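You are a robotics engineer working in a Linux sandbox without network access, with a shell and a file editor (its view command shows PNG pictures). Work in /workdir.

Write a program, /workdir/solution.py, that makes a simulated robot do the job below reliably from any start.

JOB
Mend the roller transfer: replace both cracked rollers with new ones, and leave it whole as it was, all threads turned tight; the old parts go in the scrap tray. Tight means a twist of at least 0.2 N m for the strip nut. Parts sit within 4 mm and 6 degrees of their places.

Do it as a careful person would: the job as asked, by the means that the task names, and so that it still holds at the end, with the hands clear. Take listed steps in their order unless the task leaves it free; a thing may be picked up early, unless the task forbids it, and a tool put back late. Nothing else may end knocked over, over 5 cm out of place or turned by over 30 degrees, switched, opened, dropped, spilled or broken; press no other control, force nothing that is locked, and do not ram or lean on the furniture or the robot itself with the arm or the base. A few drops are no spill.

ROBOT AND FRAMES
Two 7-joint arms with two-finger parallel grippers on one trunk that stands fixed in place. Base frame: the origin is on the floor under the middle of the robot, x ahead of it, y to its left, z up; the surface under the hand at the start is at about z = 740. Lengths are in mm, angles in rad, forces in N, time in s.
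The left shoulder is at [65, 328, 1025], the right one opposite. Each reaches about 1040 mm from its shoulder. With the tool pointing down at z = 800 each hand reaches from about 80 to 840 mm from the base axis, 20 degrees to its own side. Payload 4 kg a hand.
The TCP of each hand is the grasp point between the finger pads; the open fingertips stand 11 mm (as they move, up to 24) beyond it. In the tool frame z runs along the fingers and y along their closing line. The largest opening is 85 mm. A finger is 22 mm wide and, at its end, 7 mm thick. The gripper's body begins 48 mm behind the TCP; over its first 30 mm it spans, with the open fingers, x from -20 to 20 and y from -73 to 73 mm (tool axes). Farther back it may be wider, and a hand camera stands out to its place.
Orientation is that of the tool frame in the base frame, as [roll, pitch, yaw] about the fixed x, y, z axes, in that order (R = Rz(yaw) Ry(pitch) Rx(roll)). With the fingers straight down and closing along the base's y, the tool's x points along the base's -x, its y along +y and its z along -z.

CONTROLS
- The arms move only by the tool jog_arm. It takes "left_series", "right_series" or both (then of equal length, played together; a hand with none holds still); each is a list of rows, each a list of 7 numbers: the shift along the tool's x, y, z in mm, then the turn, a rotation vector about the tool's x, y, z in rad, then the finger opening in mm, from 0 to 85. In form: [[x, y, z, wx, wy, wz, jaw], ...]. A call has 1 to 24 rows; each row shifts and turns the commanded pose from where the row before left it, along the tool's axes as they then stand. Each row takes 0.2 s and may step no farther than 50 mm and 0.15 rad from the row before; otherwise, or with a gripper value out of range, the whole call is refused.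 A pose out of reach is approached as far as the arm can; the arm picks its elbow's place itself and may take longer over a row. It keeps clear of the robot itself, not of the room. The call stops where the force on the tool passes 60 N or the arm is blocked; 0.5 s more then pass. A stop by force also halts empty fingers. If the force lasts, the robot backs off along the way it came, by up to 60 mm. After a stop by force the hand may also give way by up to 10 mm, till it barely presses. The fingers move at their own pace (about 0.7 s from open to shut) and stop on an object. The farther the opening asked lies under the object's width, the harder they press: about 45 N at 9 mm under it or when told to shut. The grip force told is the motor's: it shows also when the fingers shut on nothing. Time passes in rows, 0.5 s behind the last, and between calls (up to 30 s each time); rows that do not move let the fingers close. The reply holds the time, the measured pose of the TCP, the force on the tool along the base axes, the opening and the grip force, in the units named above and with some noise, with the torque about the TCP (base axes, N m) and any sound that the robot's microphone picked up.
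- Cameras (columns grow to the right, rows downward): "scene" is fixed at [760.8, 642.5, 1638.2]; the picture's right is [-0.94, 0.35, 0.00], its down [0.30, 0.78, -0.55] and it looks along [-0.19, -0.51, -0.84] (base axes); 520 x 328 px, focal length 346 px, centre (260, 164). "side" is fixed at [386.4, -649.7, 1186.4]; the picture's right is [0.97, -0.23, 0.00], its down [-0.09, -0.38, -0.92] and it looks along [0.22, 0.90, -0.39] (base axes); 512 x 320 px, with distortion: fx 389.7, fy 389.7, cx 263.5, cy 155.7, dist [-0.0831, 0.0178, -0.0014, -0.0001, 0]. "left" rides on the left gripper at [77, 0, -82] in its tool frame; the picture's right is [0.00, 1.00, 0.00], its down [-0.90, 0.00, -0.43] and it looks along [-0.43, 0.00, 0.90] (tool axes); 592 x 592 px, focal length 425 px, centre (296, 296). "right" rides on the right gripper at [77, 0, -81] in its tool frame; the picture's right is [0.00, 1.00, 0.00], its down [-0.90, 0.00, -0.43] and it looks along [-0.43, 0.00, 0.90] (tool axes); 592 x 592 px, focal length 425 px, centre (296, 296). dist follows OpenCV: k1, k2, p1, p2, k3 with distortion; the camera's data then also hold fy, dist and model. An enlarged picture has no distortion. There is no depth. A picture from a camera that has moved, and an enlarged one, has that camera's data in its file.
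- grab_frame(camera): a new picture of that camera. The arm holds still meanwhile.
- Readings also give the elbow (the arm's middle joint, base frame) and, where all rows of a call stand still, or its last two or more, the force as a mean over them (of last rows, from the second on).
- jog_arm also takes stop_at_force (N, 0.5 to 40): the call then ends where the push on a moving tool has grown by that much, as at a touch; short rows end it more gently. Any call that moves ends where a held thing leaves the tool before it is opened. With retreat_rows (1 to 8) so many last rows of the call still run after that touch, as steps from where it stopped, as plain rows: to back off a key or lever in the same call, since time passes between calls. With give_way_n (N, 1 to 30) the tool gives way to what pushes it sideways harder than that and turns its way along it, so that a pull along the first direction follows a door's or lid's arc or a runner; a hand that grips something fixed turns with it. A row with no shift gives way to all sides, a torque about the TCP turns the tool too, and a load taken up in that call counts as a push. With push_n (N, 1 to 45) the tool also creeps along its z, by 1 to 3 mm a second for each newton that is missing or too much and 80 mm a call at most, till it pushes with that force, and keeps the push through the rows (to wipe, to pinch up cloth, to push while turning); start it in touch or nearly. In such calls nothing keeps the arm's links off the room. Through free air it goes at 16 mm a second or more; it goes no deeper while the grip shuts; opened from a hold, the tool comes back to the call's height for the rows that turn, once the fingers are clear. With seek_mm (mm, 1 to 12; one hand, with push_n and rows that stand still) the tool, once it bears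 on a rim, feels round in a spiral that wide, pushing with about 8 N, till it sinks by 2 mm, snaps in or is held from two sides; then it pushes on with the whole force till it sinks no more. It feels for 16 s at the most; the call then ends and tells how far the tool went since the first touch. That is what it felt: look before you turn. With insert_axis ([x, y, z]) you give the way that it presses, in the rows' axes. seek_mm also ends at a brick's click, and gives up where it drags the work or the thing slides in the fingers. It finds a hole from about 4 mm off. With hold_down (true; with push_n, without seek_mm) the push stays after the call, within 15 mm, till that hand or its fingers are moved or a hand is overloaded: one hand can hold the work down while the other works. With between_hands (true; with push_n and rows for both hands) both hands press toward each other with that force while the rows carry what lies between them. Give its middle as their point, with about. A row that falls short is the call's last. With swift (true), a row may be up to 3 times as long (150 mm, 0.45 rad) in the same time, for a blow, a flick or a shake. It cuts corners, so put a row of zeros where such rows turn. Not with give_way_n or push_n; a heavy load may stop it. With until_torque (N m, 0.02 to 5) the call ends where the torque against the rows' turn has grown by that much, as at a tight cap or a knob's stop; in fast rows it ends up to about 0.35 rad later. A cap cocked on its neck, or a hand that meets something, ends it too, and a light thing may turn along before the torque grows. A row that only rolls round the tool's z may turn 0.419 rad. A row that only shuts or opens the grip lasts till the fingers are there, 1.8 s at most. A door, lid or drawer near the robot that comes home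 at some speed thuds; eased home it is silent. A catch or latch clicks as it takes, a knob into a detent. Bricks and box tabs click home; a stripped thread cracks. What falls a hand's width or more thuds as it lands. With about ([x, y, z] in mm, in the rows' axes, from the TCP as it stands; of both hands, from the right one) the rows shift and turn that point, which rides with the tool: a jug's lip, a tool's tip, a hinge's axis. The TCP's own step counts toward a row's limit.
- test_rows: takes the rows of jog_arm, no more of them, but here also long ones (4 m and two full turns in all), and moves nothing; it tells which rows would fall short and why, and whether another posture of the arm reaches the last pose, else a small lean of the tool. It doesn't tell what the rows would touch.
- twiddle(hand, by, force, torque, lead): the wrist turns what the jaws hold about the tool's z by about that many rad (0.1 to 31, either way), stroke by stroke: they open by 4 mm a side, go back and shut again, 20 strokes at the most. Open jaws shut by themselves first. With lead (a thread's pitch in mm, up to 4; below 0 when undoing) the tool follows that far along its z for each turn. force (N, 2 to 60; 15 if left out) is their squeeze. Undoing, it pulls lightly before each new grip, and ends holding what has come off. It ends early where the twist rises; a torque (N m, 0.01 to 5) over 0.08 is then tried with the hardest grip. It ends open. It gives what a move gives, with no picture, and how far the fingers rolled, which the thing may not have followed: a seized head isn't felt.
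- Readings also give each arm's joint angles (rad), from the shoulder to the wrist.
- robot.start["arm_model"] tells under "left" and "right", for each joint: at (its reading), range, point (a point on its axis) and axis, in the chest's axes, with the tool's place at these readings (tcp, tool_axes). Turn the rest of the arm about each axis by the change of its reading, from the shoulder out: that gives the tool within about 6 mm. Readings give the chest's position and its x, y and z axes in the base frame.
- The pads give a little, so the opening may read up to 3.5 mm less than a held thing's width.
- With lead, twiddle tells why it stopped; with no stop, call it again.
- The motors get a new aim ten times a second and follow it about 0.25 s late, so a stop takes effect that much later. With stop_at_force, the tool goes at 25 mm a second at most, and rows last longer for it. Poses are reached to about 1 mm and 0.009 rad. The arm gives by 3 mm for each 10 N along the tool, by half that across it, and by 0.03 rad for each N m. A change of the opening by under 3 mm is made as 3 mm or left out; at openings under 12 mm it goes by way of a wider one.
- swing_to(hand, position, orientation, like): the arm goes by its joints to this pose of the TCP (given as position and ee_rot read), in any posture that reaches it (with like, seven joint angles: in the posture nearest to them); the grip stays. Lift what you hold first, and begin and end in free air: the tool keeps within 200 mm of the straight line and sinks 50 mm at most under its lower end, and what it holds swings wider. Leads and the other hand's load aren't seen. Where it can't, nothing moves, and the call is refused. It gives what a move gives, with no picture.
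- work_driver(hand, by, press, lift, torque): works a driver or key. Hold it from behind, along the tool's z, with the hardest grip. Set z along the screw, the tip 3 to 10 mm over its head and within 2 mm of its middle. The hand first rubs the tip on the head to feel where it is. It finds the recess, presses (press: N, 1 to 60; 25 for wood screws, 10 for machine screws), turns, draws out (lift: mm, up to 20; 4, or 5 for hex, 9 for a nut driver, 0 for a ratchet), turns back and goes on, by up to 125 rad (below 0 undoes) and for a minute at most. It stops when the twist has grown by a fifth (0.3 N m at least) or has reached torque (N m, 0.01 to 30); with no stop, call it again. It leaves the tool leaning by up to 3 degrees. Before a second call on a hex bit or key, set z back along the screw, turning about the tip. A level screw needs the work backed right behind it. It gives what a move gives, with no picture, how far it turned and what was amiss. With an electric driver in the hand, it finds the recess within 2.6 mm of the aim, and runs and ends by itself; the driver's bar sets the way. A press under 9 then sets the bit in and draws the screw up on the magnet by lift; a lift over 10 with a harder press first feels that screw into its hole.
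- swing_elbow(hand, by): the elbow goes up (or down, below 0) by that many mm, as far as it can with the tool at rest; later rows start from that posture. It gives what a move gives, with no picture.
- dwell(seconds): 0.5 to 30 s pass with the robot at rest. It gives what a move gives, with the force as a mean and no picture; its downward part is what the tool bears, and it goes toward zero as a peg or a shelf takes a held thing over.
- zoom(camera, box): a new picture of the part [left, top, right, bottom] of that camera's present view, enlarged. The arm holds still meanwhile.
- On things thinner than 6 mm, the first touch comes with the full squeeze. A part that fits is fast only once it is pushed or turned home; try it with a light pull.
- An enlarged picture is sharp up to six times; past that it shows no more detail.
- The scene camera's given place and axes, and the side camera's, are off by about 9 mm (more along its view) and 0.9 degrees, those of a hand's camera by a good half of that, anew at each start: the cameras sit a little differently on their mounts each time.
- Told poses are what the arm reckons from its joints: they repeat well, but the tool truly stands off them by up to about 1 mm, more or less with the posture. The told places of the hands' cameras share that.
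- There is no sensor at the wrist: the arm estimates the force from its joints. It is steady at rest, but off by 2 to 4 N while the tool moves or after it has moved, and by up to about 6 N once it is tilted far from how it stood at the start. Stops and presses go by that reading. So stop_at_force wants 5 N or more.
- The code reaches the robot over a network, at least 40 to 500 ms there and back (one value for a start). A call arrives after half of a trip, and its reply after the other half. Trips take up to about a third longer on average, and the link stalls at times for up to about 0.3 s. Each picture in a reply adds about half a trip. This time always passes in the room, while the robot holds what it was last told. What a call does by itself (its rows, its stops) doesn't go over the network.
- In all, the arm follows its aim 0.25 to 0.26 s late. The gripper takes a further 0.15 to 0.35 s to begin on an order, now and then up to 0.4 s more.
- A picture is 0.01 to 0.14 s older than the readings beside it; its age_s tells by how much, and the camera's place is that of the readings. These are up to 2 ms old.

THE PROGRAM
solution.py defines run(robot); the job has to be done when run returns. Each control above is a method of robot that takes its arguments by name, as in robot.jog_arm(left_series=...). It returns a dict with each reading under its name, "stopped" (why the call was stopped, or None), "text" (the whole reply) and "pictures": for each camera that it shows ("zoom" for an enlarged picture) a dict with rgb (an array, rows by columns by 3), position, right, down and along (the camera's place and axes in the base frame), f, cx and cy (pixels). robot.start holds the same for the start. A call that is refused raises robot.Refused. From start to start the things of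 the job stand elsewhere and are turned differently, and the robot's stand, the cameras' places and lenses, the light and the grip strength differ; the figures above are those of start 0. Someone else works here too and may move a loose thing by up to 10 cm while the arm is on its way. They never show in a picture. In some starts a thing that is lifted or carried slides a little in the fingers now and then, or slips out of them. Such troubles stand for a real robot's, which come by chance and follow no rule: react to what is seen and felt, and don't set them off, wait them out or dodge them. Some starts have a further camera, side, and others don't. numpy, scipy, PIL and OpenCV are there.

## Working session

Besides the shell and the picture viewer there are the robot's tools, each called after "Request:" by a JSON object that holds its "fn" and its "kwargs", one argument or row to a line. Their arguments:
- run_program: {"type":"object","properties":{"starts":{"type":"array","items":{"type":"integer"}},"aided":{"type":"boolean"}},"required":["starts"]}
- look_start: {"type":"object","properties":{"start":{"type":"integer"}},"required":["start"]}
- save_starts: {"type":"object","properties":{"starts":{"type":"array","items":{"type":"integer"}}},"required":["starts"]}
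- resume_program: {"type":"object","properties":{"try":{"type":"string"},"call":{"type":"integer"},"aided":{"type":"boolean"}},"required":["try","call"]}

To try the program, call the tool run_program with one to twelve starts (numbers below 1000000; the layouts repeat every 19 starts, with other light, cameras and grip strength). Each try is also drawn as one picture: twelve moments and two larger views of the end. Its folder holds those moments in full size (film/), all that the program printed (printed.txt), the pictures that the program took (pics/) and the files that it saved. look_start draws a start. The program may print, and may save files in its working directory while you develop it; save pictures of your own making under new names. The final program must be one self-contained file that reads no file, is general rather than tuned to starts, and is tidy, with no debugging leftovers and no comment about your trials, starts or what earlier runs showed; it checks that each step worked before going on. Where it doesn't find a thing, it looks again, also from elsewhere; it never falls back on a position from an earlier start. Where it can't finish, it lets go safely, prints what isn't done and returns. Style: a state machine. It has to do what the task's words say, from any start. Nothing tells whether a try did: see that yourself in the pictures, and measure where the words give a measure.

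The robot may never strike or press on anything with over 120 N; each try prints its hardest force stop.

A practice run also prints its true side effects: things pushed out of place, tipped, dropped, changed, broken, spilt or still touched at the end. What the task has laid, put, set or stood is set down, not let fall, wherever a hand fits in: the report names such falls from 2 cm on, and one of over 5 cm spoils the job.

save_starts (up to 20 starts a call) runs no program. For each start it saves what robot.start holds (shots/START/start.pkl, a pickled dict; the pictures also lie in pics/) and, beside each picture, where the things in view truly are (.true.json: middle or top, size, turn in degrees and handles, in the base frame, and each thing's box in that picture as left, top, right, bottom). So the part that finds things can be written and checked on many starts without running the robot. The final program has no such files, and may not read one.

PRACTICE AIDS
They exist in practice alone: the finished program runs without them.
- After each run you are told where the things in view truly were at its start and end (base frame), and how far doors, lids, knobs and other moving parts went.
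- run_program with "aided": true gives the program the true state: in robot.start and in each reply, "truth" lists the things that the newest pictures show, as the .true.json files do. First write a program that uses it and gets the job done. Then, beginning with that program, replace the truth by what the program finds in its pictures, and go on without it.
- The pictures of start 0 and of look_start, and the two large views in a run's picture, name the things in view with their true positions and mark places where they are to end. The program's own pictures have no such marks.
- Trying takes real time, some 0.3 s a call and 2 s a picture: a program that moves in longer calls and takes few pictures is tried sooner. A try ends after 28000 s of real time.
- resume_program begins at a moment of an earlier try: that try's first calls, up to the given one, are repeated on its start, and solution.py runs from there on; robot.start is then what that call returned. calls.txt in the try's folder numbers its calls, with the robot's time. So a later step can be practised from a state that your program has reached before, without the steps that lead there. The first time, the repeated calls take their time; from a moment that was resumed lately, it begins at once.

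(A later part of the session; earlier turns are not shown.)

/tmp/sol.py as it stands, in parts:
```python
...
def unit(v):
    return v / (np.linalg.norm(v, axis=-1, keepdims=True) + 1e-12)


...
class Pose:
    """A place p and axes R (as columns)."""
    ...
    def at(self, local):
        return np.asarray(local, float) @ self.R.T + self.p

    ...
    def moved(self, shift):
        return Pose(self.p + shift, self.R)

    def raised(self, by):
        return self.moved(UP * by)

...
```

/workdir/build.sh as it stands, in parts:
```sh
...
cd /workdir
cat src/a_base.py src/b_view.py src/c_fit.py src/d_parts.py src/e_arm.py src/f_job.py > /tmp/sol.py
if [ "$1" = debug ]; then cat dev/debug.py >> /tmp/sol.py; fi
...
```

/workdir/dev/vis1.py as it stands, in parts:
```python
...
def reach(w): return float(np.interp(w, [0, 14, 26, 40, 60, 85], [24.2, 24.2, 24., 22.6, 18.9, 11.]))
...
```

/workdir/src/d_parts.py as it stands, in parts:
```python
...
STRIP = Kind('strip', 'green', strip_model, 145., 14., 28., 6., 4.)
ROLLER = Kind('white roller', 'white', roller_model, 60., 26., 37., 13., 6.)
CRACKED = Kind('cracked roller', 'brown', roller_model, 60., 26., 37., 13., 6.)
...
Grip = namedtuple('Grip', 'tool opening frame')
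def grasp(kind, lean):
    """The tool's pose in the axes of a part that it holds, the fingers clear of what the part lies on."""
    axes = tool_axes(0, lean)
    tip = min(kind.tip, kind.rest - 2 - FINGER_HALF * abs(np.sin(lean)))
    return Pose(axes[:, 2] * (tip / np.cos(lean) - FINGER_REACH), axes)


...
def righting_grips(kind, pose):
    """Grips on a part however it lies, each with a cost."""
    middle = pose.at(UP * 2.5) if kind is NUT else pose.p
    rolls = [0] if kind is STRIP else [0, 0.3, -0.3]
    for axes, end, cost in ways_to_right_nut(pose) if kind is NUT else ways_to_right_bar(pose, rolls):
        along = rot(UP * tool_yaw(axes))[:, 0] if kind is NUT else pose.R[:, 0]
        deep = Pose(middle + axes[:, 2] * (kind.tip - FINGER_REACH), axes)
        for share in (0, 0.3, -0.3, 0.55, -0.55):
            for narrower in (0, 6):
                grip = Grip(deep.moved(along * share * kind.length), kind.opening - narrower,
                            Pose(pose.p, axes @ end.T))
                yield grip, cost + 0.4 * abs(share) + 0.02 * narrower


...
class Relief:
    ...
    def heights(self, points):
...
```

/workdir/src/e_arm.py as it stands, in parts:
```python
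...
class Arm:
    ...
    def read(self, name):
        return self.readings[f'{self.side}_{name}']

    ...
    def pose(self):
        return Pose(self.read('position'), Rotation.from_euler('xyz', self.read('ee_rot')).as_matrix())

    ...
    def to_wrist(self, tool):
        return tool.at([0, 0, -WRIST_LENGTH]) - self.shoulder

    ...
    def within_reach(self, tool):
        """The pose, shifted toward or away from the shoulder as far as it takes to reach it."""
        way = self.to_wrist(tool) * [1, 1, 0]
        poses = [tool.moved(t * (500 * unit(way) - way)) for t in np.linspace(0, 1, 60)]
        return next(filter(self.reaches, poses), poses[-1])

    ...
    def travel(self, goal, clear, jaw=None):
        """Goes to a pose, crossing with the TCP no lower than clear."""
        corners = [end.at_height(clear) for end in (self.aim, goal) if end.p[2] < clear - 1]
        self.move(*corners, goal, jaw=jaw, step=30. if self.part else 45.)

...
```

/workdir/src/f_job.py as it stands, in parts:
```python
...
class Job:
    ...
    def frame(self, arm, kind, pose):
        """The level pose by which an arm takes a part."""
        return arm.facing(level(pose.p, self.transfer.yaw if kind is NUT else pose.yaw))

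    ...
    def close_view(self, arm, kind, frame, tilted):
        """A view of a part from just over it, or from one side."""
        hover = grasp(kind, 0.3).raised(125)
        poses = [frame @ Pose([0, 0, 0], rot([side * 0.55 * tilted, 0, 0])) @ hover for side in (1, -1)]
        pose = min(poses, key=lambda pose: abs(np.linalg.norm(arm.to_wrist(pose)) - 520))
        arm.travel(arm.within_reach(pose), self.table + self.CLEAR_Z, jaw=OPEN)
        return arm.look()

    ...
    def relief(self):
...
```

```bash
cd /workdir && grep -v '^      #' runs/015_start12/log.txt | awk '/fetch cracked roller.*#174/{p=1} p' | head -28 | cut -c1-130;  grep -v '^      ' runs/015_start12/log.txt | grep -v '^    v' | awk '/fetch cracked roller.*#222/{p=1} p' | head -24 | cut -c1-130
```

```text
STATE fetch cracked roller (x +0, y -66) #174 t516 wall 854
    v046 #176 l overview f425 at [ 507.2   277.46 1016.76]
    TRAY 1 [556.55 269.52 739.58   0.     0.   -30.92] err [-0.45 -0.48 -0.42] yaw -121.0 tilt 0
    v047 #178 l close cracked roller f425 at [570.49 167.25 895.73]
      fit 1 roller_model [579.66 165.17 750.67] up [ 0.44 -0.23  0.87] yaw -29 0.68
      fit 1 roller_model [561.81 243.23 756.67] up [-0.01  0.01  1.  ] yaw -30 0.9
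      fit 1 roller_model [573.76 162.44 753.46] up [-0.01  0.    1.  ] yaw -29 0.88
      fit 1 roller_model [516.78 199.49 795.6 ] up [-0.21  0.17  0.96] yaw -32 0.53
      fit 1 roller_model [580.25 164.85 750.79] up [ 0.45 -0.25  0.86] yaw -29 0.6
    v048 #180 l close cracked roller f425 at [611.15 231.59 872.56]
      fit 2 roller_model [576.67 167.39 742.65] up [ 0.06 -0.03  1.  ] yaw -31 0.5
    SEEN cracked roller (x +0, y -66) None None None
    v049 #182 l overview f425 at [ 524.34  172.28 1017.79]
      fit 1 roller_model [564.66 242.72 748.68] up [-0.16  0.09  0.98] yaw -32 0.9
      fit 1 roller_model [573.51 163.45 754.91] up [ 0.09 -0.04  1.  ] yaw -30 0.86
    v050 #184 l close cracked roller f425 at [568.97 165.6  896.77]
      fit 1 roller_model [580.12 164.87 755.52] up [ 0.46 -0.26  0.85] yaw -28 0.59
      fit 1 roller_model [561.51 243.16 757.06] up [-0.01  0.01  1.  ] yaw -30 0.88
      fit 1 roller_model [573.24 162.86 761.35] up [ 0.16 -0.08  0.98] yaw -29 0.66
      fit 1 roller_model [496.21 212.81 766.87] up [ 0.1  -0.08  0.99] yaw -32 0.54
      fit 1 roller_model [571.85 163.69 765.94] up [ 0.12 -0.07  0.99] yaw -29 0.64
    v051 #186 l close cracked roller f425 at [603.63 229.9  887.32]
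      fit 2 roller_model [573.32 162.54 752.84] up [ 0. -0.  1.] yaw -29 0.79
    SEEN cracked roller (x +0, y -66) [573.32 162.54 752.84] tilt 0 err [-0.68 -0.46 -0.16] yaw -119.0 tilt 13
STATE lay_right cracked roller (x +0, y -66) #186 t545 wall 900
STATE drag_clear cracked roller (x +0, y -66) #186 t545 wall 900
drag_clear: there is no room for the fingers round the cracked roller (x +0, y -66)
STATE back_off cracked roller (x +0, y -66) #186 t545 wall 901
STATE fetch cracked roller (x +0, y -66) #222 t630 wall 1039
    TRAY 1 [556.73 269.68 739.74   0.     0.   -30.9 ] err [-0.27 -0.32 -0.26] yaw -121.0 tilt 0
    SEEN cracked roller (x +0, y -66) None None None
    SEEN cracked roller (x +0, y -66) [575.1  164.9  757.06] tilt 3 err [1.1  1.9  4.06] yaw -119.0 tilt 13
STATE lay_right cracked roller (x +0, y -66) #234 t659 wall 1085
STATE drag_clear cracked roller (x +0, y -66) #234 t659 wall 1085
    SETTLED [-0.01  0.24  0.53  0.06  0.11  0.09]
STATE look_for_part cracked roller (x +0, y -66) #240 t673 wall 1103
    TRAY 1 [557.05 270.8  739.66   0.     0.   -30.43] err [-0.95 -0.2  -0.34] yaw -120.0 tilt 0
    SEEN cracked roller (x +0, y -66) [573.31 161.26 752.89] tilt 0 err [-0.69  0.26 -0.11] yaw -113.0 tilt 63
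STATE fetch cracked roller (x +0, y -66) #246 t686 wall 1129
    TRAY 1 [557.34 271.   739.78   0.     0.   -30.44] err [-0.66 -0.   -0.22] yaw -120.0 tilt 0
    SEEN cracked roller (x +0, y -66) [573.28 161.44 753.33] tilt 0 err [-0.72  0.44  0.33] yaw -113.0 tilt 63
STATE lay_right cracked roller (x +0, y -66) #252 t697 wall 1148
STATE drag_clear cracked roller (x +0, y -66) #252 t697 wall 1149
    SETTLED [ 0.52  0.36  0.36 -0.09  0.    0.28]
STATE look_for_part cracked roller (x +0, y -66) #261 t717 wall 1175
    TRAY 1 [557.12 271.1  739.64   0.     0.   -30.42] err [-0.88  0.1  -0.36] yaw -120.0 tilt 0
    SEEN cracked roller (x +0, y -66) [555.42 157.52 753.09] tilt 0 err [-0.58  0.52  0.09] yaw 67.0 tilt 99
STATE fetch cracked roller (x +0, y -66) #267 t731 wall 1202
    TRAY 1 [557.18 270.9  739.84   0.     0.   -30.42] err [-0.82 -0.1  -0.16] yaw -120.0 tilt 0
    SEEN cracked roller (x +0, y -66) [555.35 157.43 752.85] tilt 0 err [-0.65  0.43 -0.15] yaw 67.0 tilt 99
STATE lay_right cracked roller (x +0, y -66) #273 t742 wall 1220
    GRIP left at [ 0. -0. 18.] yaw -23 z [ 0. -0. -1.] 31.0 short 2.1
```

```bash
cd /workdir && python3 dev/off.py 3 500 015_start12:47,48,51
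```

```text
(no output)
```

View /workdir/v/t.png

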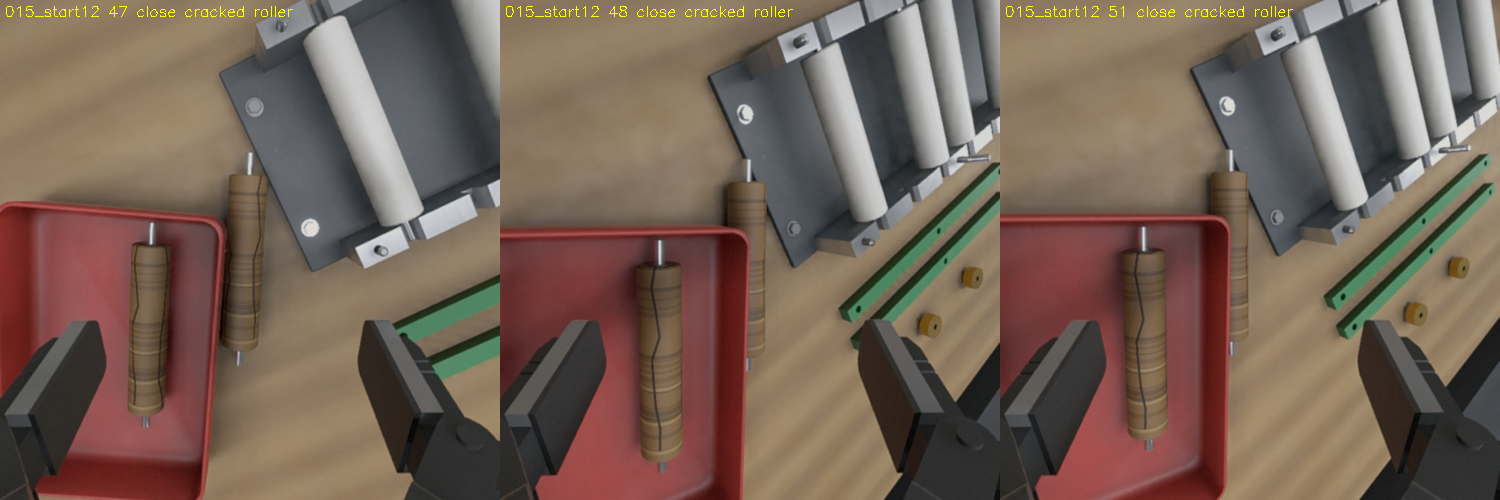

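```bash
cd /workdir && python3 - <<'E'
def sub(f,a,b):
    s=open(f).read(); assert s.count(a)==1,(f,a,s.count(a)); open(f,'w').write(s.replace(a,b))
f='src/f_job.py'
sub(f,'''        """A view of a part from just over it, or from one side."""
        hover = grasp(kind, 0.3).raised(125)
''','''        """A view of a part from just over it, or from the side that is open to view and easy to reach."""
        def cost(pose):
            sight = frame.p + np.linspace(20, 60, 9)[:, None] * unit(pose.at(arm.mount.p) - frame.p)
            hidden = (self.relief().heights(sight) > sight[:, 2] - 10).any()
            return abs(np.linalg.norm(arm.to_wrist(pose)) - 520) + 220 * hidden

        hover = grasp(kind, 0.3).raised(125)
''')
sub(f,'''        pose = min(poses, key=lambda pose: abs(np.linalg.norm(arm.to_wrist(pose)) - 520))
        arm.travel(arm.within_reach(pose), self''','''        arm.travel(arm.within_reach(min(poses, key=cost)), self''')
d='src/d_parts.py'
sub(d,'''    rolls = [0] if kind is STRIP else [0, 0.3, -0.3]
''','''    rolls = [0] if kind is STRIP else [0, 0.3, -0.3]
    shares = [0, 0.3, -0.3, 0.55, -0.55] + ([0.82, -0.82] if kind in (ROLLER, CRACKED) else [])
''')
sub(d,'''        for share in (0, 0.3, -0.3, 0.55, -0.55):
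            for narrower in (0, 6):
                grip = Grip(deep.moved(along * share * kind.length), kind.opening - narrower,
                            Pose(pose.p, axes @ end.T))
                yield grip, cost + 0.4 * abs(share) + 0.02 * narrower
''','''        for share, narrower in product(shares, (0, 6)):
            tool = deep.moved(along * share * kind.length)
            grip = Grip(tool, kind.opening - narrower, Pose(pose.p, axes @ end.T))
            yield grip, cost + 0.4 * abs(share) + 0.02 * narrower
''')
E
./build.sh debug
```

```text
1758 solution.py
```

Request:
{"fn": "run_program", "kwargs": {
  "starts": [19,20,21,22,23,24,25,26,27,28,29,30]
}}

```text
start 19: the program ran to its end; ended at 1026 s after 412 calls; force stops 0; side effects: none; picture: runs/016_start19/film.png
truly, at the start (base frame, mm): white roller middle [620.0, 260.0, 777.0], turned -90.0 degrees; white roller middle [650.0, -113.0, 765.0], turned -90.0 degrees; white roller middle [620.0, 172.0, 777.0], turned -90.0 degrees; white roller middle [620.0, 128.0, 777.0], turned -90.0 degrees; white roller middle [650.0, -166.0, 765.0], turned -90.0 degrees; white roller middle [620.0, 40.0, 777.0], turned -90.0 degrees; guide strip middle [551.0, 150.0, 792.0], turned -90.0 degrees; guide strip middle [689.0, 150.0, 792.0], turned -90.0 degrees; strip nut middle [551.0, 150.0, 805.0], turned -90.0 degrees; strip nut middle [689.0, 150.0, 805.0], turned -90.0 degrees; cracked roller middle [620.0, 216.0, 777.0], turned -90.0 degrees; cracked roller middle [620.0, 84.0, 777.0], turned -90.0 degrees; scrap tray top [551.0, 470.0, 744.0], turned -102.0 degrees; scrap tray middle [551.0, 470.0, 760.0], turned -102.0 degrees
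truly, at the end (base frame, mm): white roller middle [620.0, 260.0, 777.0], turned -90.0 degrees; white roller middle [619.0, 84.0, 777.0], turned -90.0 degrees; white roller middle [620.0, 172.0, 777.0], turned -90.0 degrees; white roller middle [620.0, 128.0, 777.0], turned -90.0 degrees; white roller middle [619.0, 216.0, 777.0], turned -90.0 degrees; white roller middle [620.0, 40.0, 777.0], turned -90.0 degrees; guide strip middle [551.0, 150.0, 792.0], turned -90.0 degrees; guide strip middle [689.0, 150.0, 792.0], turned -90.0 degrees; strip nut middle [551.0, 150.0, 805.0], turned -124.0 degrees; strip nut middle [689.0, 150.0, 805.0], turned -120.0 degrees; cracked roller middle [546.0, 444.0, 757.0], turned -102.0 degrees; cracked roller middle [558.0, 492.0, 757.0], turned -102.0 degrees; scrap tray top [551.0, 470.0, 744.0], turned -102.0 degrees; scrap tray middle [551.0, 470.0, 760.0], turned -102.0 degrees
The transfer is mended.

start 20: the program ran to its end; ended at 1081 s after 524 calls; force stops 0; side effects: none; picture: runs/016_start20/film.png
truly, at the start (base frame, mm): white roller middle [620.0, 60.0, 777.0], turned -90.0 degrees; white roller middle [650.0, -313.0, 765.0], turned -90.0 degrees; white roller middle [620.0, -28.0, 777.0], turned -90.0 degrees; white roller middle [620.0, -72.0, 777.0], turned -90.0 degrees; white roller middle [650.0, -366.0, 765.0], turned -90.0 degrees; white roller middle [620.0, -160.0, 777.0], turned -90.0 degrees; guide strip middle [551.0, -50.0, 792.0], turned -90.0 degrees; guide strip middle [689.0, -50.0, 792.0], turned -90.0 degrees; strip nut middle [551.0, -50.0, 805.0], turned -90.0 degrees; strip nut middle [689.0, -50.0, 805.0], turned -90.0 degrees; cracked roller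 middle [620.0, 16.0, 777.0], turned -90.0 degrees; cracked roller middle [620.0, -116.0, 777.0], turned -90.0 degrees; scrap tray top [597.0, 259.0, 744.0], turned -67.0 degrees; scrap tray middle [597.0, 259.0, 760.0], turned -67.0 degrees
truly, at the end (base frame, mm): white roller middle [620.0, 60.0, 777.0], turned -90.0 degrees; white roller middle [620.0, -116.0, 777.0], turned -90.0 degrees; white roller middle [620.0, -27.0, 777.0], turned -90.0 degrees; white roller middle [620.0, -72.0, 777.0], turned -90.0 degrees; white roller middle [620.0, 17.0, 777.0], turned -90.0 degrees; white roller middle [620.0, -160.0, 777.0], turned -90.0 degrees; guide strip middle [551.0, -49.0, 792.0], turned -90.0 degrees; guide strip middle [689.0, -50.0, 792.0], turned -90.0 degrees; strip nut middle [551.0, -50.0, 805.0], turned -119.0 degrees; strip nut middle [689.0, -50.0, 805.0], turned -125.0 degrees; cracked roller middle [607.0, 240.0, 757.0], turned -67.0 degrees; cracked roller middle [589.0, 280.0, 757.0], turned -66.0 degrees; scrap tray top [598.0, 259.0, 744.0], turned -67.0 degrees; scrap tray middle [598.0, 259.0, 760.0], turned -67.0 degrees
fetch: the fingers did not get hold of the nut
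The transfer is mended.

start 21: the program ran to its end; ended at 1107 s after 513 calls; force stops 0; side effects: none; picture: runs/016_start21/film.png
truly, at the start (base frame, mm): white roller middle [570.0, 160.0, 777.0], turned -90.0 degrees; white roller middle [600.0, -214.0, 765.0], turned -90.0 degrees; white roller middle [570.0, 72.0, 777.0], turned -90.0 degrees; white roller middle [570.0, 28.0, 777.0], turned -90.0 degrees; white roller middle [600.0, -266.0, 765.0], turned -90.0 degrees; white roller middle [570.0, -60.0, 777.0], turned -90.0 degrees; guide strip middle [501.0, 50.0, 792.0], turned -90.0 degrees; guide strip middle [639.0, 50.0, 792.0], turned -90.0 degrees; strip nut middle [501.0, 50.0, 805.0], turned -90.0 degrees; strip nut middle [639.0, 50.0, 805.0], turned -90.0 degrees; cracked roller middle [570.0, 116.0, 777.0], turned -90.0 degrees; cracked roller middle [570.0, -16.0, 777.0], turned -90.0 degrees; scrap tray top [511.0, 360.0, 744.0], turned -60.0 degrees; scrap tray middle [511.0, 360.0, 760.0], turned -60.0 degrees
truly, at the end (base frame, mm): white roller middle [570.0, 160.0, 777.0], turned -90.0 degrees; white roller middle [570.0, -16.0, 777.0], turned -90.0 degrees; white roller middle [570.0, 72.0, 777.0], turned -90.0 degrees; white roller middle [570.0, 28.0, 777.0], turned -90.0 degrees; white roller middle [568.0, 116.0, 777.0], turned -90.0 degrees; white roller middle [570.0, -60.0, 777.0], turned -90.0 degrees; guide strip middle [501.0, 49.0, 792.0], turned -90.0 degrees; guide strip middle [639.0, 49.0, 792.0], turned -90.0 degrees; strip nut middle [501.0, 50.0, 805.0], turned 134.0 degrees; strip nut middle [639.0, 50.0, 805.0], turned 50.0 degrees; cracked roller middle [523.0, 342.0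, 757.0], turned -60.0 degrees; cracked roller middle [496.0, 381.0, 757.0], turned -60.0 degrees; scrap tray middle [511.0, 360.0, 760.0], turned -60.0 degrees
insert: the white roller (x +0, y +66) does not go into its place
insert: the white roller (x +0, y -66) does not go into its place
The transfer is mended.

start 22: the program ran to its end; ended at 975 s after 436 calls; force stops 0; side effects: none; picture: runs/016_start22/film.png
truly, at the start (base frame, mm): white roller middle [670.0, 110.0, 777.0], turned -90.0 degrees; white roller middle [700.0, -263.0, 765.0], turned -90.0 degrees; white roller middle [670.0, 22.0, 777.0], turned -90.0 degrees; white roller middle [670.0, -22.0, 777.0], turned -90.0 degrees; white roller middle [700.0, -316.0, 765.0], turned -90.0 degrees; white roller middle [670.0, -110.0, 777.0], turned -90.0 degrees; guide strip middle [601.0, 0.0, 792.0], turned -90.0 degrees; guide strip middle [739.0, 0.0, 792.0], turned -90.0 degrees; strip nut middle [601.0, 0.0, 805.0], turned -90.0 degrees; strip nut middle [739.0, 0.0, 805.0], turned -90.0 degrees; cracked roller middle [670.0, 66.0, 777.0], turned -90.0 degrees; cracked roller middle [670.0, -66.0, 777.0], turned -90.0 degrees; scrap tray top [640.0, 338.0, 744.0], turned -101.0 degrees; scrap tray middle [640.0, 338.0, 760.0], turned -101.0 degrees
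truly, at the end (base frame, mm): white roller middle [670.0, 110.0, 777.0], turned -90.0 degrees; white roller middle [700.0, -263.0, 765.0], turned -90.0 degrees; white roller middle [670.0, 23.0, 777.0], turned -90.0 degrees; white roller middle [393.0, 1.0, 753.0], turned -90.0 degrees; white roller middle [700.0, -316.0, 765.0], turned -90.0 degrees; white roller middle [670.0, -110.0, 777.0], turned -90.0 degrees; guide strip middle [486.0, 0.0, 746.0], turned -90.0 degrees; guide strip middle [524.0, 0.0, 746.0], turned -90.0 degrees; strip nut middle [433.0, 47.0, 747.0], turned 68.0 degrees; strip nut middle [407.0, -109.0, 752.0], turned 1.0 degrees; cracked roller middle [636.0, 317.0, 757.0], turned -101.0 degrees; cracked roller middle [645.0, 363.0, 757.0], turned -101.0 degrees; scrap tray top [640.0, 338.0, 744.0], turned -101.0 degrees; scrap tray middle [640.0, 338.0, 760.0], turned -101.0 degrees
park: the nut (x +69, y +0) has slipped out of the fingers
park: something is in the way under the nut (x +69, y +0)
park: the right hand did not get where it was sent
park: something is in the way under the nut (x +69, y +0)
park: something is in the way under the nut (x +69, y +0)
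park: the right hand did not get where it was sent
park: something is in the way under the nut (x +69, y +0)
park: the right hand did not get where it was sent
Not done: the nut (x -69, y +0) is lying, the nut (x +69, y +0) is lost, the strip (x -69, y +0) is lying, the strip (x +69, y +0) is lying, the white roller (x +0, y +66) is lying, the white roller (x +0, y -22) is lying, the white roller (x +0, y -66) is lying.

start 23: the program ran to its end; ended at 1149 s after 453 calls; force stops 0; side effects: none; picture: runs/016_start23/film.png
truly, at the start (base frame, mm): white roller middle [570.0, 160.0, 777.0], turned -90.0 degrees; white roller middle [600.0, -214.0, 765.0], turned -90.0 degrees; white roller middle [570.0, 72.0, 777.0], turned -90.0 degrees; white roller middle [570.0, 28.0, 777.0], turned -90.0 degrees; white roller middle [600.0, -266.0, 765.0], turned -90.0 degrees; white roller middle [570.0, -60.0, 777.0], turned -90.0 degrees; guide strip middle [501.0, 50.0, 792.0], turned -90.0 degrees; guide strip middle [639.0, 50.0, 792.0], turned -90.0 degrees; strip nut middle [501.0, 50.0, 805.0], turned -90.0 degrees; strip nut middle [639.0, 50.0, 805.0], turned -90.0 degrees; cracked roller middle [570.0, 116.0, 777.0], turned -90.0 degrees; cracked roller middle [570.0, -16.0, 777.0], turned -90.0 degrees; scrap tray top [542.0, 355.0, 744.0], turned -71.0 degrees; scrap tray middle [542.0, 355.0, 760.0], turned -71.0 degrees
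truly, at the end (base frame, mm): white roller middle [570.0, 160.0, 777.0], turned -90.0 degrees; white roller middle [569.0, -16.0, 777.0], turned -90.0 degrees; white roller middle [570.0, 72.0, 777.0], turned -90.0 degrees; white roller middle [570.0, 28.0, 777.0], turned -90.0 degrees; white roller middle [569.0, 116.0, 777.0], turned -90.0 degrees; white roller middle [570.0, -60.0, 777.0], turned -90.0 degrees; guide strip middle [501.0, 49.0, 792.0], turned -90.0 degrees; guide strip middle [640.0, 50.0, 792.0], turned -90.0 degrees; strip nut middle [501.0, 50.0, 805.0], turned 132.0 degrees; strip nut middle [639.0, 50.0, 805.0], turned 48.0 degrees; cracked roller middle [549.0, 335.0, 757.0], turned -71.0 degrees; cracked roller middle [534.0, 379.0, 757.0], turned -71.0 degrees; scrap tray top [542.0, 355.0, 744.0], turned -71.0 degrees; scrap tray middle [542.0, 355.0, 760.0], turned -71.0 degrees
The transfer is mended.

start 24: the program ran to its end; ended at 1029 s after 415 calls; force stops 0; side effects: none; picture: runs/016_start24/film.png
truly, at the start (base frame, mm): white roller middle [620.0, 110.0, 777.0], turned -90.0 degrees; white roller middle [650.0, -264.0, 765.0], turned -90.0 degrees; white roller middle [620.0, 22.0, 777.0], turned -90.0 degrees; white roller middle [620.0, -22.0, 777.0], turned -90.0 degrees; white roller middle [650.0, -316.0, 765.0], turned -90.0 degrees; white roller middle [620.0, -110.0, 777.0], turned -90.0 degrees; guide strip middle [551.0, 0.0, 792.0], turned -90.0 degrees; guide strip middle [689.0, 0.0, 792.0], turned -90.0 degrees; strip nut middle [551.0, 0.0, 805.0], turned -90.0 degrees; strip nut middle [689.0, 0.0, 805.0], turned -90.0 degrees; cracked roller middle [620.0, 66.0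, 777.0], turned -90.0 degrees; cracked roller middle [620.0, -66.0, 777.0], turned -90.0 degrees; scrap tray top [535.0, 281.0, 744.0], turned -55.0 degrees; scrap tray middle [535.0, 281.0, 760.0], turned -55.0 degrees
truly, at the end (base frame, mm): white roller middle [620.0, 110.0, 777.0], turned -90.0 degrees; white roller middle [619.0, -66.0, 777.0], turned -90.0 degrees; white roller middle [620.0, 22.0, 777.0], turned -90.0 degrees; white roller middle [619.0, -22.0, 777.0], turned -90.0 degrees; white roller middle [619.0, 66.0, 777.0], turned -90.0 degrees; white roller middle [620.0, -110.0, 777.0], turned -90.0 degrees; guide strip middle [552.0, -1.0, 792.0], turned -90.0 degrees; guide strip middle [689.0, 0.0, 792.0], turned -90.0 degrees; strip nut middle [551.0, 0.0, 805.0], turned -24.0 degrees; strip nut middle [689.0, 0.0, 805.0], turned -9.0 degrees; cracked roller middle [550.0, 264.0, 757.0], turned -54.0 degrees; cracked roller middle [522.0, 301.0, 757.0], turned -54.0 degrees; scrap tray top [535.0, 281.0, 744.0], turned -54.0 degrees; scrap tray middle [535.0, 281.0, 760.0], turned -54.0 degrees
The transfer is mended.

start 25: the program ran to its end; ended at 965 s after 397 calls; force stops 0; side effects: none; picture: runs/016_start25/film.png
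truly, at the start (base frame, mm): white roller middle [570.0, 60.0, 777.0], turned -90.0 degrees; white roller middle [600.0, -313.0, 765.0], turned -90.0 degrees; white roller middle [570.0, -28.0, 777.0], turned -90.0 degrees; white roller middle [570.0, -72.0, 777.0], turned -90.0 degrees; white roller middle [600.0, -366.0, 765.0], turned -90.0 degrees; white roller middle [570.0, -160.0, 777.0], turned -90.0 degrees; guide strip middle [501.0, -50.0, 792.0], turned -90.0 degrees; guide strip middle [639.0, -50.0, 792.0], turned -90.0 degrees; strip nut middle [501.0, -50.0, 805.0], turned -90.0 degrees; strip nut middle [639.0, -50.0, 805.0], turned -90.0 degrees; cracked roller middle [570.0, 16.0, 777.0], turned -90.0 degrees; cracked roller middle [570.0, -116.0, 777.0], turned -90.0 degrees; scrap tray top [498.0, 286.0, 744.0], turned -122.0 degrees; scrap tray middle [498.0, 286.0, 760.0], turned -122.0 degrees
truly, at the end (base frame, mm): white roller middle [570.0, 60.0, 777.0], turned -90.0 degrees; white roller middle [570.0, -116.0, 777.0], turned -90.0 degrees; white roller middle [570.0, -28.0, 777.0], turned -90.0 degrees; white roller middle [570.0, -72.0, 777.0], turned -90.0 degrees; white roller middle [569.0, 16.0, 777.0], turned -90.0 degrees; white roller middle [570.0, -160.0, 777.0], turned -90.0 degrees; guide strip middle [501.0, -50.0, 792.0], turned -90.0 degrees; guide strip middle [639.0, -49.0, 792.0], turned -90.0 degrees; strip nut middle [501.0, -50.0, 805.0], turned -29.0 degrees; strip nut middle [639.0, -50.0, 805.0], turned -125.0 degrees; cracked roller middle [486.0, 266.0, 757.0], turned -122.0 degrees; cracked roller middle [513.0, 307.0, 757.0], turned -122.0 degrees; scrap tray top [498.0, 286.0, 744.0], turned -122.0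 degrees; scrap tray middle [498.0, 286.0, 760.0], turned -122.0 degrees
The transfer is mended.

start 26: the program ran to its end; ended at 1078 s after 451 calls; force stops 0; side effects: none; picture: runs/016_start26/film.png
truly, at the start (base frame, mm): white roller middle [620.0, 210.0, 777.0], turned -90.0 degrees; white roller middle [650.0, -163.0, 765.0], turned -90.0 degrees; white roller middle [620.0, 122.0, 777.0], turned -90.0 degrees; white roller middle [620.0, 78.0, 777.0], turned -90.0 degrees; white roller middle [650.0, -216.0, 765.0], turned -90.0 degrees; white roller middle [620.0, -10.0, 777.0], turned -90.0 degrees; guide strip middle [551.0, 100.0, 792.0], turned -90.0 degrees; guide strip middle [689.0, 100.0, 792.0], turned -90.0 degrees; strip nut middle [551.0, 100.0, 805.0], turned -90.0 degrees; strip nut middle [689.0, 100.0, 805.0], turned -90.0 degrees; cracked roller middle [620.0, 166.0, 777.0], turned -90.0 degrees; cracked roller middle [620.0, 34.0, 777.0], turned -90.0 degrees; scrap tray top [688.0, 402.0, 744.0], turned -85.0 degrees
truly, at the end (base frame, mm): white roller middle [620.0, 210.0, 777.0], turned -90.0 degrees; white roller middle [619.0, 34.0, 777.0], turned -90.0 degrees; white roller middle [620.0, 122.0, 777.0], turned -90.0 degrees; white roller middle [619.0, 79.0, 777.0], turned -90.0 degrees; white roller middle [620.0, 166.0, 777.0], turned -90.0 degrees; white roller middle [620.0, -10.0, 777.0], turned -90.0 degrees; guide strip middle [551.0, 100.0, 792.0], turned -90.0 degrees; guide strip middle [689.0, 100.0, 792.0], turned -90.0 degrees; strip nut middle [551.0, 100.0, 805.0], turned 137.0 degrees; strip nut middle [689.0, 100.0, 805.0], turned -128.0 degrees; cracked roller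 middle [690.0, 377.0, 757.0], turned -86.0 degrees; cracked roller middle [688.0, 424.0, 757.0], turned -86.0 degrees; scrap tray top [688.0, 402.0, 744.0], turned -85.0 degrees; scrap tray middle [688.0, 402.0, 760.0], turned -85.0 degrees
fetch: the fingers met something on their way to the strip
fetch: the fingers met something on their way to the strip
lay_right: the fingers met something on their way to the strip
The transfer is mended.

start 27: the program ran to its end; ended at 984 s after 462 calls; force stops 0; side effects: none; picture: runs/016_start27/film.png
truly, at the start (base frame, mm): white roller middle [570.0, 160.0, 777.0], turned -90.0 degrees; white roller middle [600.0, -214.0, 765.0], turned -90.0 degrees; white roller middle [570.0, 72.0, 777.0], turned -90.0 degrees; white roller middle [570.0, 28.0, 777.0], turned -90.0 degrees; white roller middle [600.0, -266.0, 765.0], turned -90.0 degrees; white roller middle [570.0, -60.0, 777.0], turned -90.0 degrees; guide strip middle [501.0, 50.0, 792.0], turned -90.0 degrees; guide strip middle [639.0, 50.0, 792.0], turned -90.0 degrees; strip nut middle [501.0, 50.0, 805.0], turned -90.0 degrees; strip nut middle [639.0, 50.0, 805.0], turned -90.0 degrees; cracked roller middle [570.0, 116.0, 777.0], turned -90.0 degrees; cracked roller middle [570.0, -16.0, 777.0], turned -90.0 degrees; scrap tray top [478.0, 300.0, 744.0], turned -79.0 degrees; scrap tray middle [478.0, 300.0, 760.0], turned -79.0 degrees; leaflet middle [854.0, 2.0, 873.0], turned -106.0 degrees
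truly, at the end (base frame, mm): white roller middle [570.0, 160.0, 777.0], turned -90.0 degrees; white roller middle [568.0, -16.0, 777.0], turned -90.0 degrees; white roller middle [570.0, 72.0, 777.0], turned -90.0 degrees; white roller middle [570.0, 28.0, 777.0], turned -90.0 degrees; white roller middle [569.0, 116.0, 777.0], turned -90.0 degrees; white roller middle [570.0, -60.0, 777.0], turned -90.0 degrees; guide strip middle [500.0, 50.0, 792.0], turned -90.0 degrees; guide strip middle [639.0, 50.0, 792.0], turned -90.0 degrees; strip nut middle [501.0, 50.0, 805.0], turned 135.0 degrees; strip nut middle [639.0, 50.0, 805.0], turned 51.0 degrees; cracked roller middle [481.0, 276.0, 757.0], turned -79.0 degrees; cracked roller middle [473.0, 322.0, 757.0], turned -79.0 degrees; scrap tray top [478.0, 300.0, 744.0], turned -79.0 degrees; scrap tray middle [478.0, 300.0, 760.0], turned -79.0 degrees
The transfer is mended.

start 28: the program ran to its end; ended at 936 s after 382 calls; force stops 0; side effects: none; picture: runs/016_start28/film.png
truly, at the start (base frame, mm): white roller middle [570.0, 260.0, 777.0], turned -90.0 degrees; white roller middle [600.0, -114.0, 765.0], turned -90.0 degrees; white roller middle [570.0, 172.0, 777.0], turned -90.0 degrees; white roller middle [570.0, 128.0, 777.0], turned -90.0 degrees; white roller middle [600.0, -166.0, 765.0], turned -90.0 degrees; white roller middle [570.0, 40.0, 777.0], turned -90.0 degrees; guide strip middle [501.0, 150.0, 792.0], turned -90.0 degrees; guide strip middle [639.0, 150.0, 792.0], turned -90.0 degrees; strip nut middle [501.0, 150.0, 805.0], turned -90.0 degrees; strip nut middle [639.0, 150.0, 805.0], turned -90.0 degrees; cracked roller middle [570.0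, 216.0, 777.0], turned -90.0 degrees; cracked roller middle [570.0, 84.0, 777.0], turned -90.0 degrees; scrap tray top [570.0, 470.0, 744.0], turned -71.0 degrees; scrap tray middle [570.0, 470.0, 760.0], turned -71.0 degrees
truly, at the end (base frame, mm): white roller middle [570.0, 260.0, 777.0], turned -90.0 degrees; white roller middle [570.0, 84.0, 777.0], turned -90.0 degrees; white roller middle [570.0, 172.0, 777.0], turned -90.0 degrees; white roller middle [570.0, 128.0, 777.0], turned -90.0 degrees; white roller middle [570.0, 216.0, 777.0], turned -90.0 degrees; white roller middle [570.0, 40.0, 777.0], turned -90.0 degrees; guide strip middle [502.0, 150.0, 792.0], turned -90.0 degrees; guide strip middle [640.0, 150.0, 792.0], turned -90.0 degrees; strip nut middle [501.0, 150.0, 805.0], turned -121.0 degrees; strip nut middle [639.0, 150.0, 805.0], turned -116.0 degrees; cracked roller middle [577.0, 447.0, 757.0], turned -71.0 degrees; cracked roller middle [562.0, 492.0, 757.0], turned -71.0 degrees; scrap tray top [570.0, 470.0, 744.0], turned -71.0 degrees; scrap tray middle [570.0, 470.0, 760.0], turned -71.0 degrees
The transfer is mended.

start 29: the program ran to its end; ended at 900 s after 402 calls; force stops 0; side effects: none; picture: runs/016_start29/film.png
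truly, at the start (base frame, mm): white roller middle [570.0, 110.0, 777.0], turned -90.0 degrees; white roller middle [600.0, -263.0, 765.0], turned -90.0 degrees; white roller middle [570.0, 22.0, 777.0], turned -90.0 degrees; white roller middle [570.0, -22.0, 777.0], turned -90.0 degrees; white roller middle [600.0, -316.0, 765.0], turned -90.0 degrees; white roller middle [570.0, -110.0, 777.0], turned -90.0 degrees; guide strip middle [501.0, 0.0, 792.0], turned -90.0 degrees; guide strip middle [639.0, 0.0, 792.0], turned -90.0 degrees; strip nut middle [501.0, 0.0, 805.0], turned -90.0 degrees; strip nut middle [639.0, 0.0, 805.0], turned -90.0 degrees; cracked roller middle [570.0, 66.0, 777.0], turned -90.0 degrees; cracked roller middle [570.0, -66.0, 777.0], turned -90.0 degrees; scrap tray top [621.0, 310.0, 744.0], turned -61.0 degrees; scrap tray middle [621.0, 310.0, 760.0], turned -61.0 degrees
truly, at the end (base frame, mm): white roller middle [570.0, 110.0, 777.0], turned -90.0 degrees; white roller middle [570.0, -65.0, 777.0], turned -90.0 degrees; white roller middle [570.0, 22.0, 777.0], turned -90.0 degrees; white roller middle [570.0, -22.0, 777.0], turned -90.0 degrees; white roller middle [568.0, 67.0, 777.0], turned -90.0 degrees; white roller middle [570.0, -110.0, 777.0], turned -90.0 degrees; guide strip middle [500.0, 1.0, 792.0], turned -90.0 degrees; guide strip middle [639.0, 0.0, 792.0], turned -90.0 degrees; strip nut middle [501.0, 0.0, 805.0], turned -24.0 degrees; strip nut middle [639.0, 0.0, 805.0], turned -30.0 degrees; cracked roller middle [635.0, 288.0, 757.0], turned -61.0 degrees; cracked roller middle [610.0, 329.0, 757.0], turned -60.0 degrees; scrap tray top [621.0, 310.0, 744.0], turned -61.0 degrees; scrap tray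 middle [621.0, 310.0, 760.0], turned -61.0 degrees
The transfer is mended.

start 30: the program ran to its end; ended at 1034 s after 433 calls; force stops 0; side effects: none; picture: runs/016_start30/film.png
truly, at the start (base frame, mm): white roller middle [670.0, 210.0, 777.0], turned -90.0 degrees; white roller middle [700.0, -163.0, 765.0], turned -90.0 degrees; white roller middle [670.0, 122.0, 777.0], turned -90.0 degrees; white roller middle [670.0, 78.0, 777.0], turned -90.0 degrees; white roller middle [700.0, -216.0, 765.0], turned -90.0 degrees; white roller middle [670.0, -10.0, 777.0], turned -90.0 degrees; guide strip middle [601.0, 100.0, 792.0], turned -90.0 degrees; guide strip middle [739.0, 100.0, 792.0], turned -90.0 degrees; strip nut middle [601.0, 100.0, 805.0], turned -90.0 degrees; strip nut middle [739.0, 100.0, 805.0], turned -90.0 degrees; cracked roller middle [670.0, 166.0, 777.0], turned -90.0 degrees; cracked roller middle [670.0, 34.0, 777.0], turned -90.0 degrees; scrap tray top [652.0, 409.0, 744.0], turned -94.0 degrees; scrap tray middle [652.0, 409.0, 760.0], turned -94.0 degrees
truly, at the end (base frame, mm): white roller middle [670.0, 211.0, 777.0], turned -90.0 degrees; white roller middle [669.0, 34.0, 777.0], turned -90.0 degrees; white roller middle [670.0, 122.0, 777.0], turned -90.0 degrees; white roller middle [670.0, 79.0, 777.0], turned -90.0 degrees; white roller middle [670.0, 167.0, 777.0], turned -90.0 degrees; white roller middle [670.0, -10.0, 777.0], turned -90.0 degrees; guide strip middle [601.0, 100.0, 792.0], turned -90.0 degrees; guide strip middle [738.0, 100.0, 792.0], turned -90.0 degrees; strip nut middle [601.0, 100.0, 805.0], turned 139.0 degrees; strip nut middle [739.0, 100.0, 805.0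], turned -127.0 degrees; cracked roller middle [652.0, 385.0, 757.0], turned -94.0 degrees; cracked roller middle [653.0, 433.0, 757.0], turned -94.0 degrees; scrap tray top [652.0, 409.0, 744.0], turned -94.0 degrees; scrap tray middle [652.0, 409.0, 760.0], turned -94.0 degrees
fetch: the fingers did not get hold of the nut
The transfer is mended.
```

```bash
cd /workdir && f(){ grep -v '^      ' runs/016_start$1/log.txt | grep -v '^    v' | sed 's/(x \(.69\), y +0)/\1/; s/wall.*//; s/STATE //' ; }; f 22 | awk '/take_off_nut nut \+69/{p=1} p' | grep -v -E 'SETTLED|TRAY' | cut -c1-120 | head -90
```

```text
take_off_nut nut +69 #85 t233 
    HOLD nut +69 True [-0.12  0.21 21.85] pitch 0.13 yaw -0.00 
    SEAT nut +69 [-0.08  0.03  5.85]
park nut +69 #143 t404 
    PLACE [-238.   -46.     7.5] yaw -90 tool z [-0.   -0.25 -0.97]
park: the nut +69 has slipped out of the fingers
back_off nut +69 #144 t406 
look_for_part nut +69 #146 t409 
    SEEN nut +69 None None None
    SEEN nut +69 None None None
    SEEN nut +69 None None None
    SEEN nut +69 None None None
take_out strip -69 #210 t514 
    GRIP left at [ 0.   -0.   23.22] yaw -90 z [-0.   -0.3  -0.96] 28.0 short 0.0
    HOLD strip -69 True [ 0.41  0.15 22.85] pitch 0.35 yaw -0.09 
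    SEAT strip -69 [-0.71 -0.33  0.18]
park strip -69 #219 t530 
    PLACE [-184.   -0.    6.] yaw -90 tool z [-0.   -0.28 -0.96]
    LOWERED strip -69 0.2
take_out strip +69 #223 t538 
    GRIP left at [-0.   -0.   24.87] yaw -90 z [-0.   -0.43 -0.9 ] 28.0 short 0.0
    HOLD strip +69 True [ 0.03  0.16 24.56] pitch 0.16 yaw 0.02 
    SEAT strip +69 [-0.22 -0.32  0.4 ]
park strip +69 #231 t552 
    PLACE [-146.    0.    6.] yaw -90 tool z [ 0.   -0.43 -0.9 ]
    LOWERED strip +69 0.4
take_out cracked roller (x +0, y +66) #235 t562 
    GRIP left at [ 0.  0. 18.] yaw -0 z [ 0.  0. -1.] 37.0 short 0.0
scrap cracked roller (x +0, y +66) #241 t576 
    LOWERED cracked roller (x +0, y +66) 0.1
look_for_part cracked roller (x +0, y +66) #248 t589 
look_for_part nut +69 #250 t591 
    SEEN nut +69 None None None
    SEEN nut +69 None None None
    SEEN nut +69 None None None
take_out cracked roller (x +0, y -66) #302 t690 
    GRIP left at [ 0.   -0.   17.93] yaw -0 z [ 0.15 -0.   -0.99] 37.0 short 0.0
scrap cracked roller (x +0, y -66) #309 t705 
    LOWERED cracked roller (x +0, y -66) -0.3
look_for_part cracked roller (x +0, y -66) #315 t718 
look_for_part nut +69 #317 t720 
    SEEN nut +69 None None None
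    SEEN nut +69 None None None
    SEEN nut +69 None None None
uncover nut +69 #370 t818 
take_out white roller (x +0, y -22) #370 t818 
    GRIP right at [ 0.63  0.06 17.48] yaw -0 z [ 0.  0. -1.] 37.0 short 0.0
park white roller (x +0, y -22) #377 t834 
    PLACE [-278.   -0.   13.] yaw -0 tool z [ 0.  0. -1.]
    LOWERED white roller (x +0, y -22) -0.4
look_for_part nut +69 #381 t843 
    SEEN nut +69 [695.03  -1.27 757.99] tilt 90 
lay_right nut +69 #389 t854 
    GRIP right at [-5.22  1.77 22.2 ] yaw -99 z [ 0.06  0.38 -0.92] 32.0 short 0.0
park nut +69 #396 t875 
    PLACE [-238.   -44.     7.5] yaw -90 tool z [-0.   -0.78 -0.62]
    LOWERED nut +69 10.7
park: something is in the way under the nut +69
back_off nut +69 #400 t882 
park nut +69 #400 t882 
    PLACE [-238.   -88.     7.5] yaw 90 tool z [ 0.    0.78 -0.62]
park: the right hand did not get where it was sent
back_off nut +69 #403 t888 
park nut +69 #406 t901 
    PLACE [-282.   -46.     7.5] yaw 180 tool z [-0.78  0.   -0.62]
    LOWERED nut +69 13.0
park: something is in the way under the nut +69
back_off nut +69 #412 t913 
park nut +69 #412 t913 
    PLACE [-238.  -132.     7.5] yaw 90 tool z [ 0.    0.78 -0.62]
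    LOWERED nut +69 13.2
park: something is in the way under the nut +69
back_off nut +69 #416 t921 
park nut +69 #416 t921 
    PLACE [-290.   -90.     7.5] yaw -90 tool z [-0.   -0.78 -0.62]
park: the right hand did not get where it was sent
back_off nut +69 #419 t928 
park nut +69 #422 t936 
    PLACE [-334.   -44.     7.5] yaw -90 tool z [-0.   -0.78 -0.62]
    LOWERED nut +69 16.4
park: something is in the way under the nut +69
back_off nut +69 #426 t945 
park nut +69 #426 t945 
    PLACE [-218.  -176.     7.5] yaw 90 tool z [ 0.    0.78 -0.62]
park: the right hand did not get where it was sent
finish nut +69 #429 t952 
back_off nut +69 #433 t961 
Not done: the nut -69 is lying, the nut (x +69, y +0) is lost, the strip (x -69, y +0) is lying, the strip (x +69, y +0)
```

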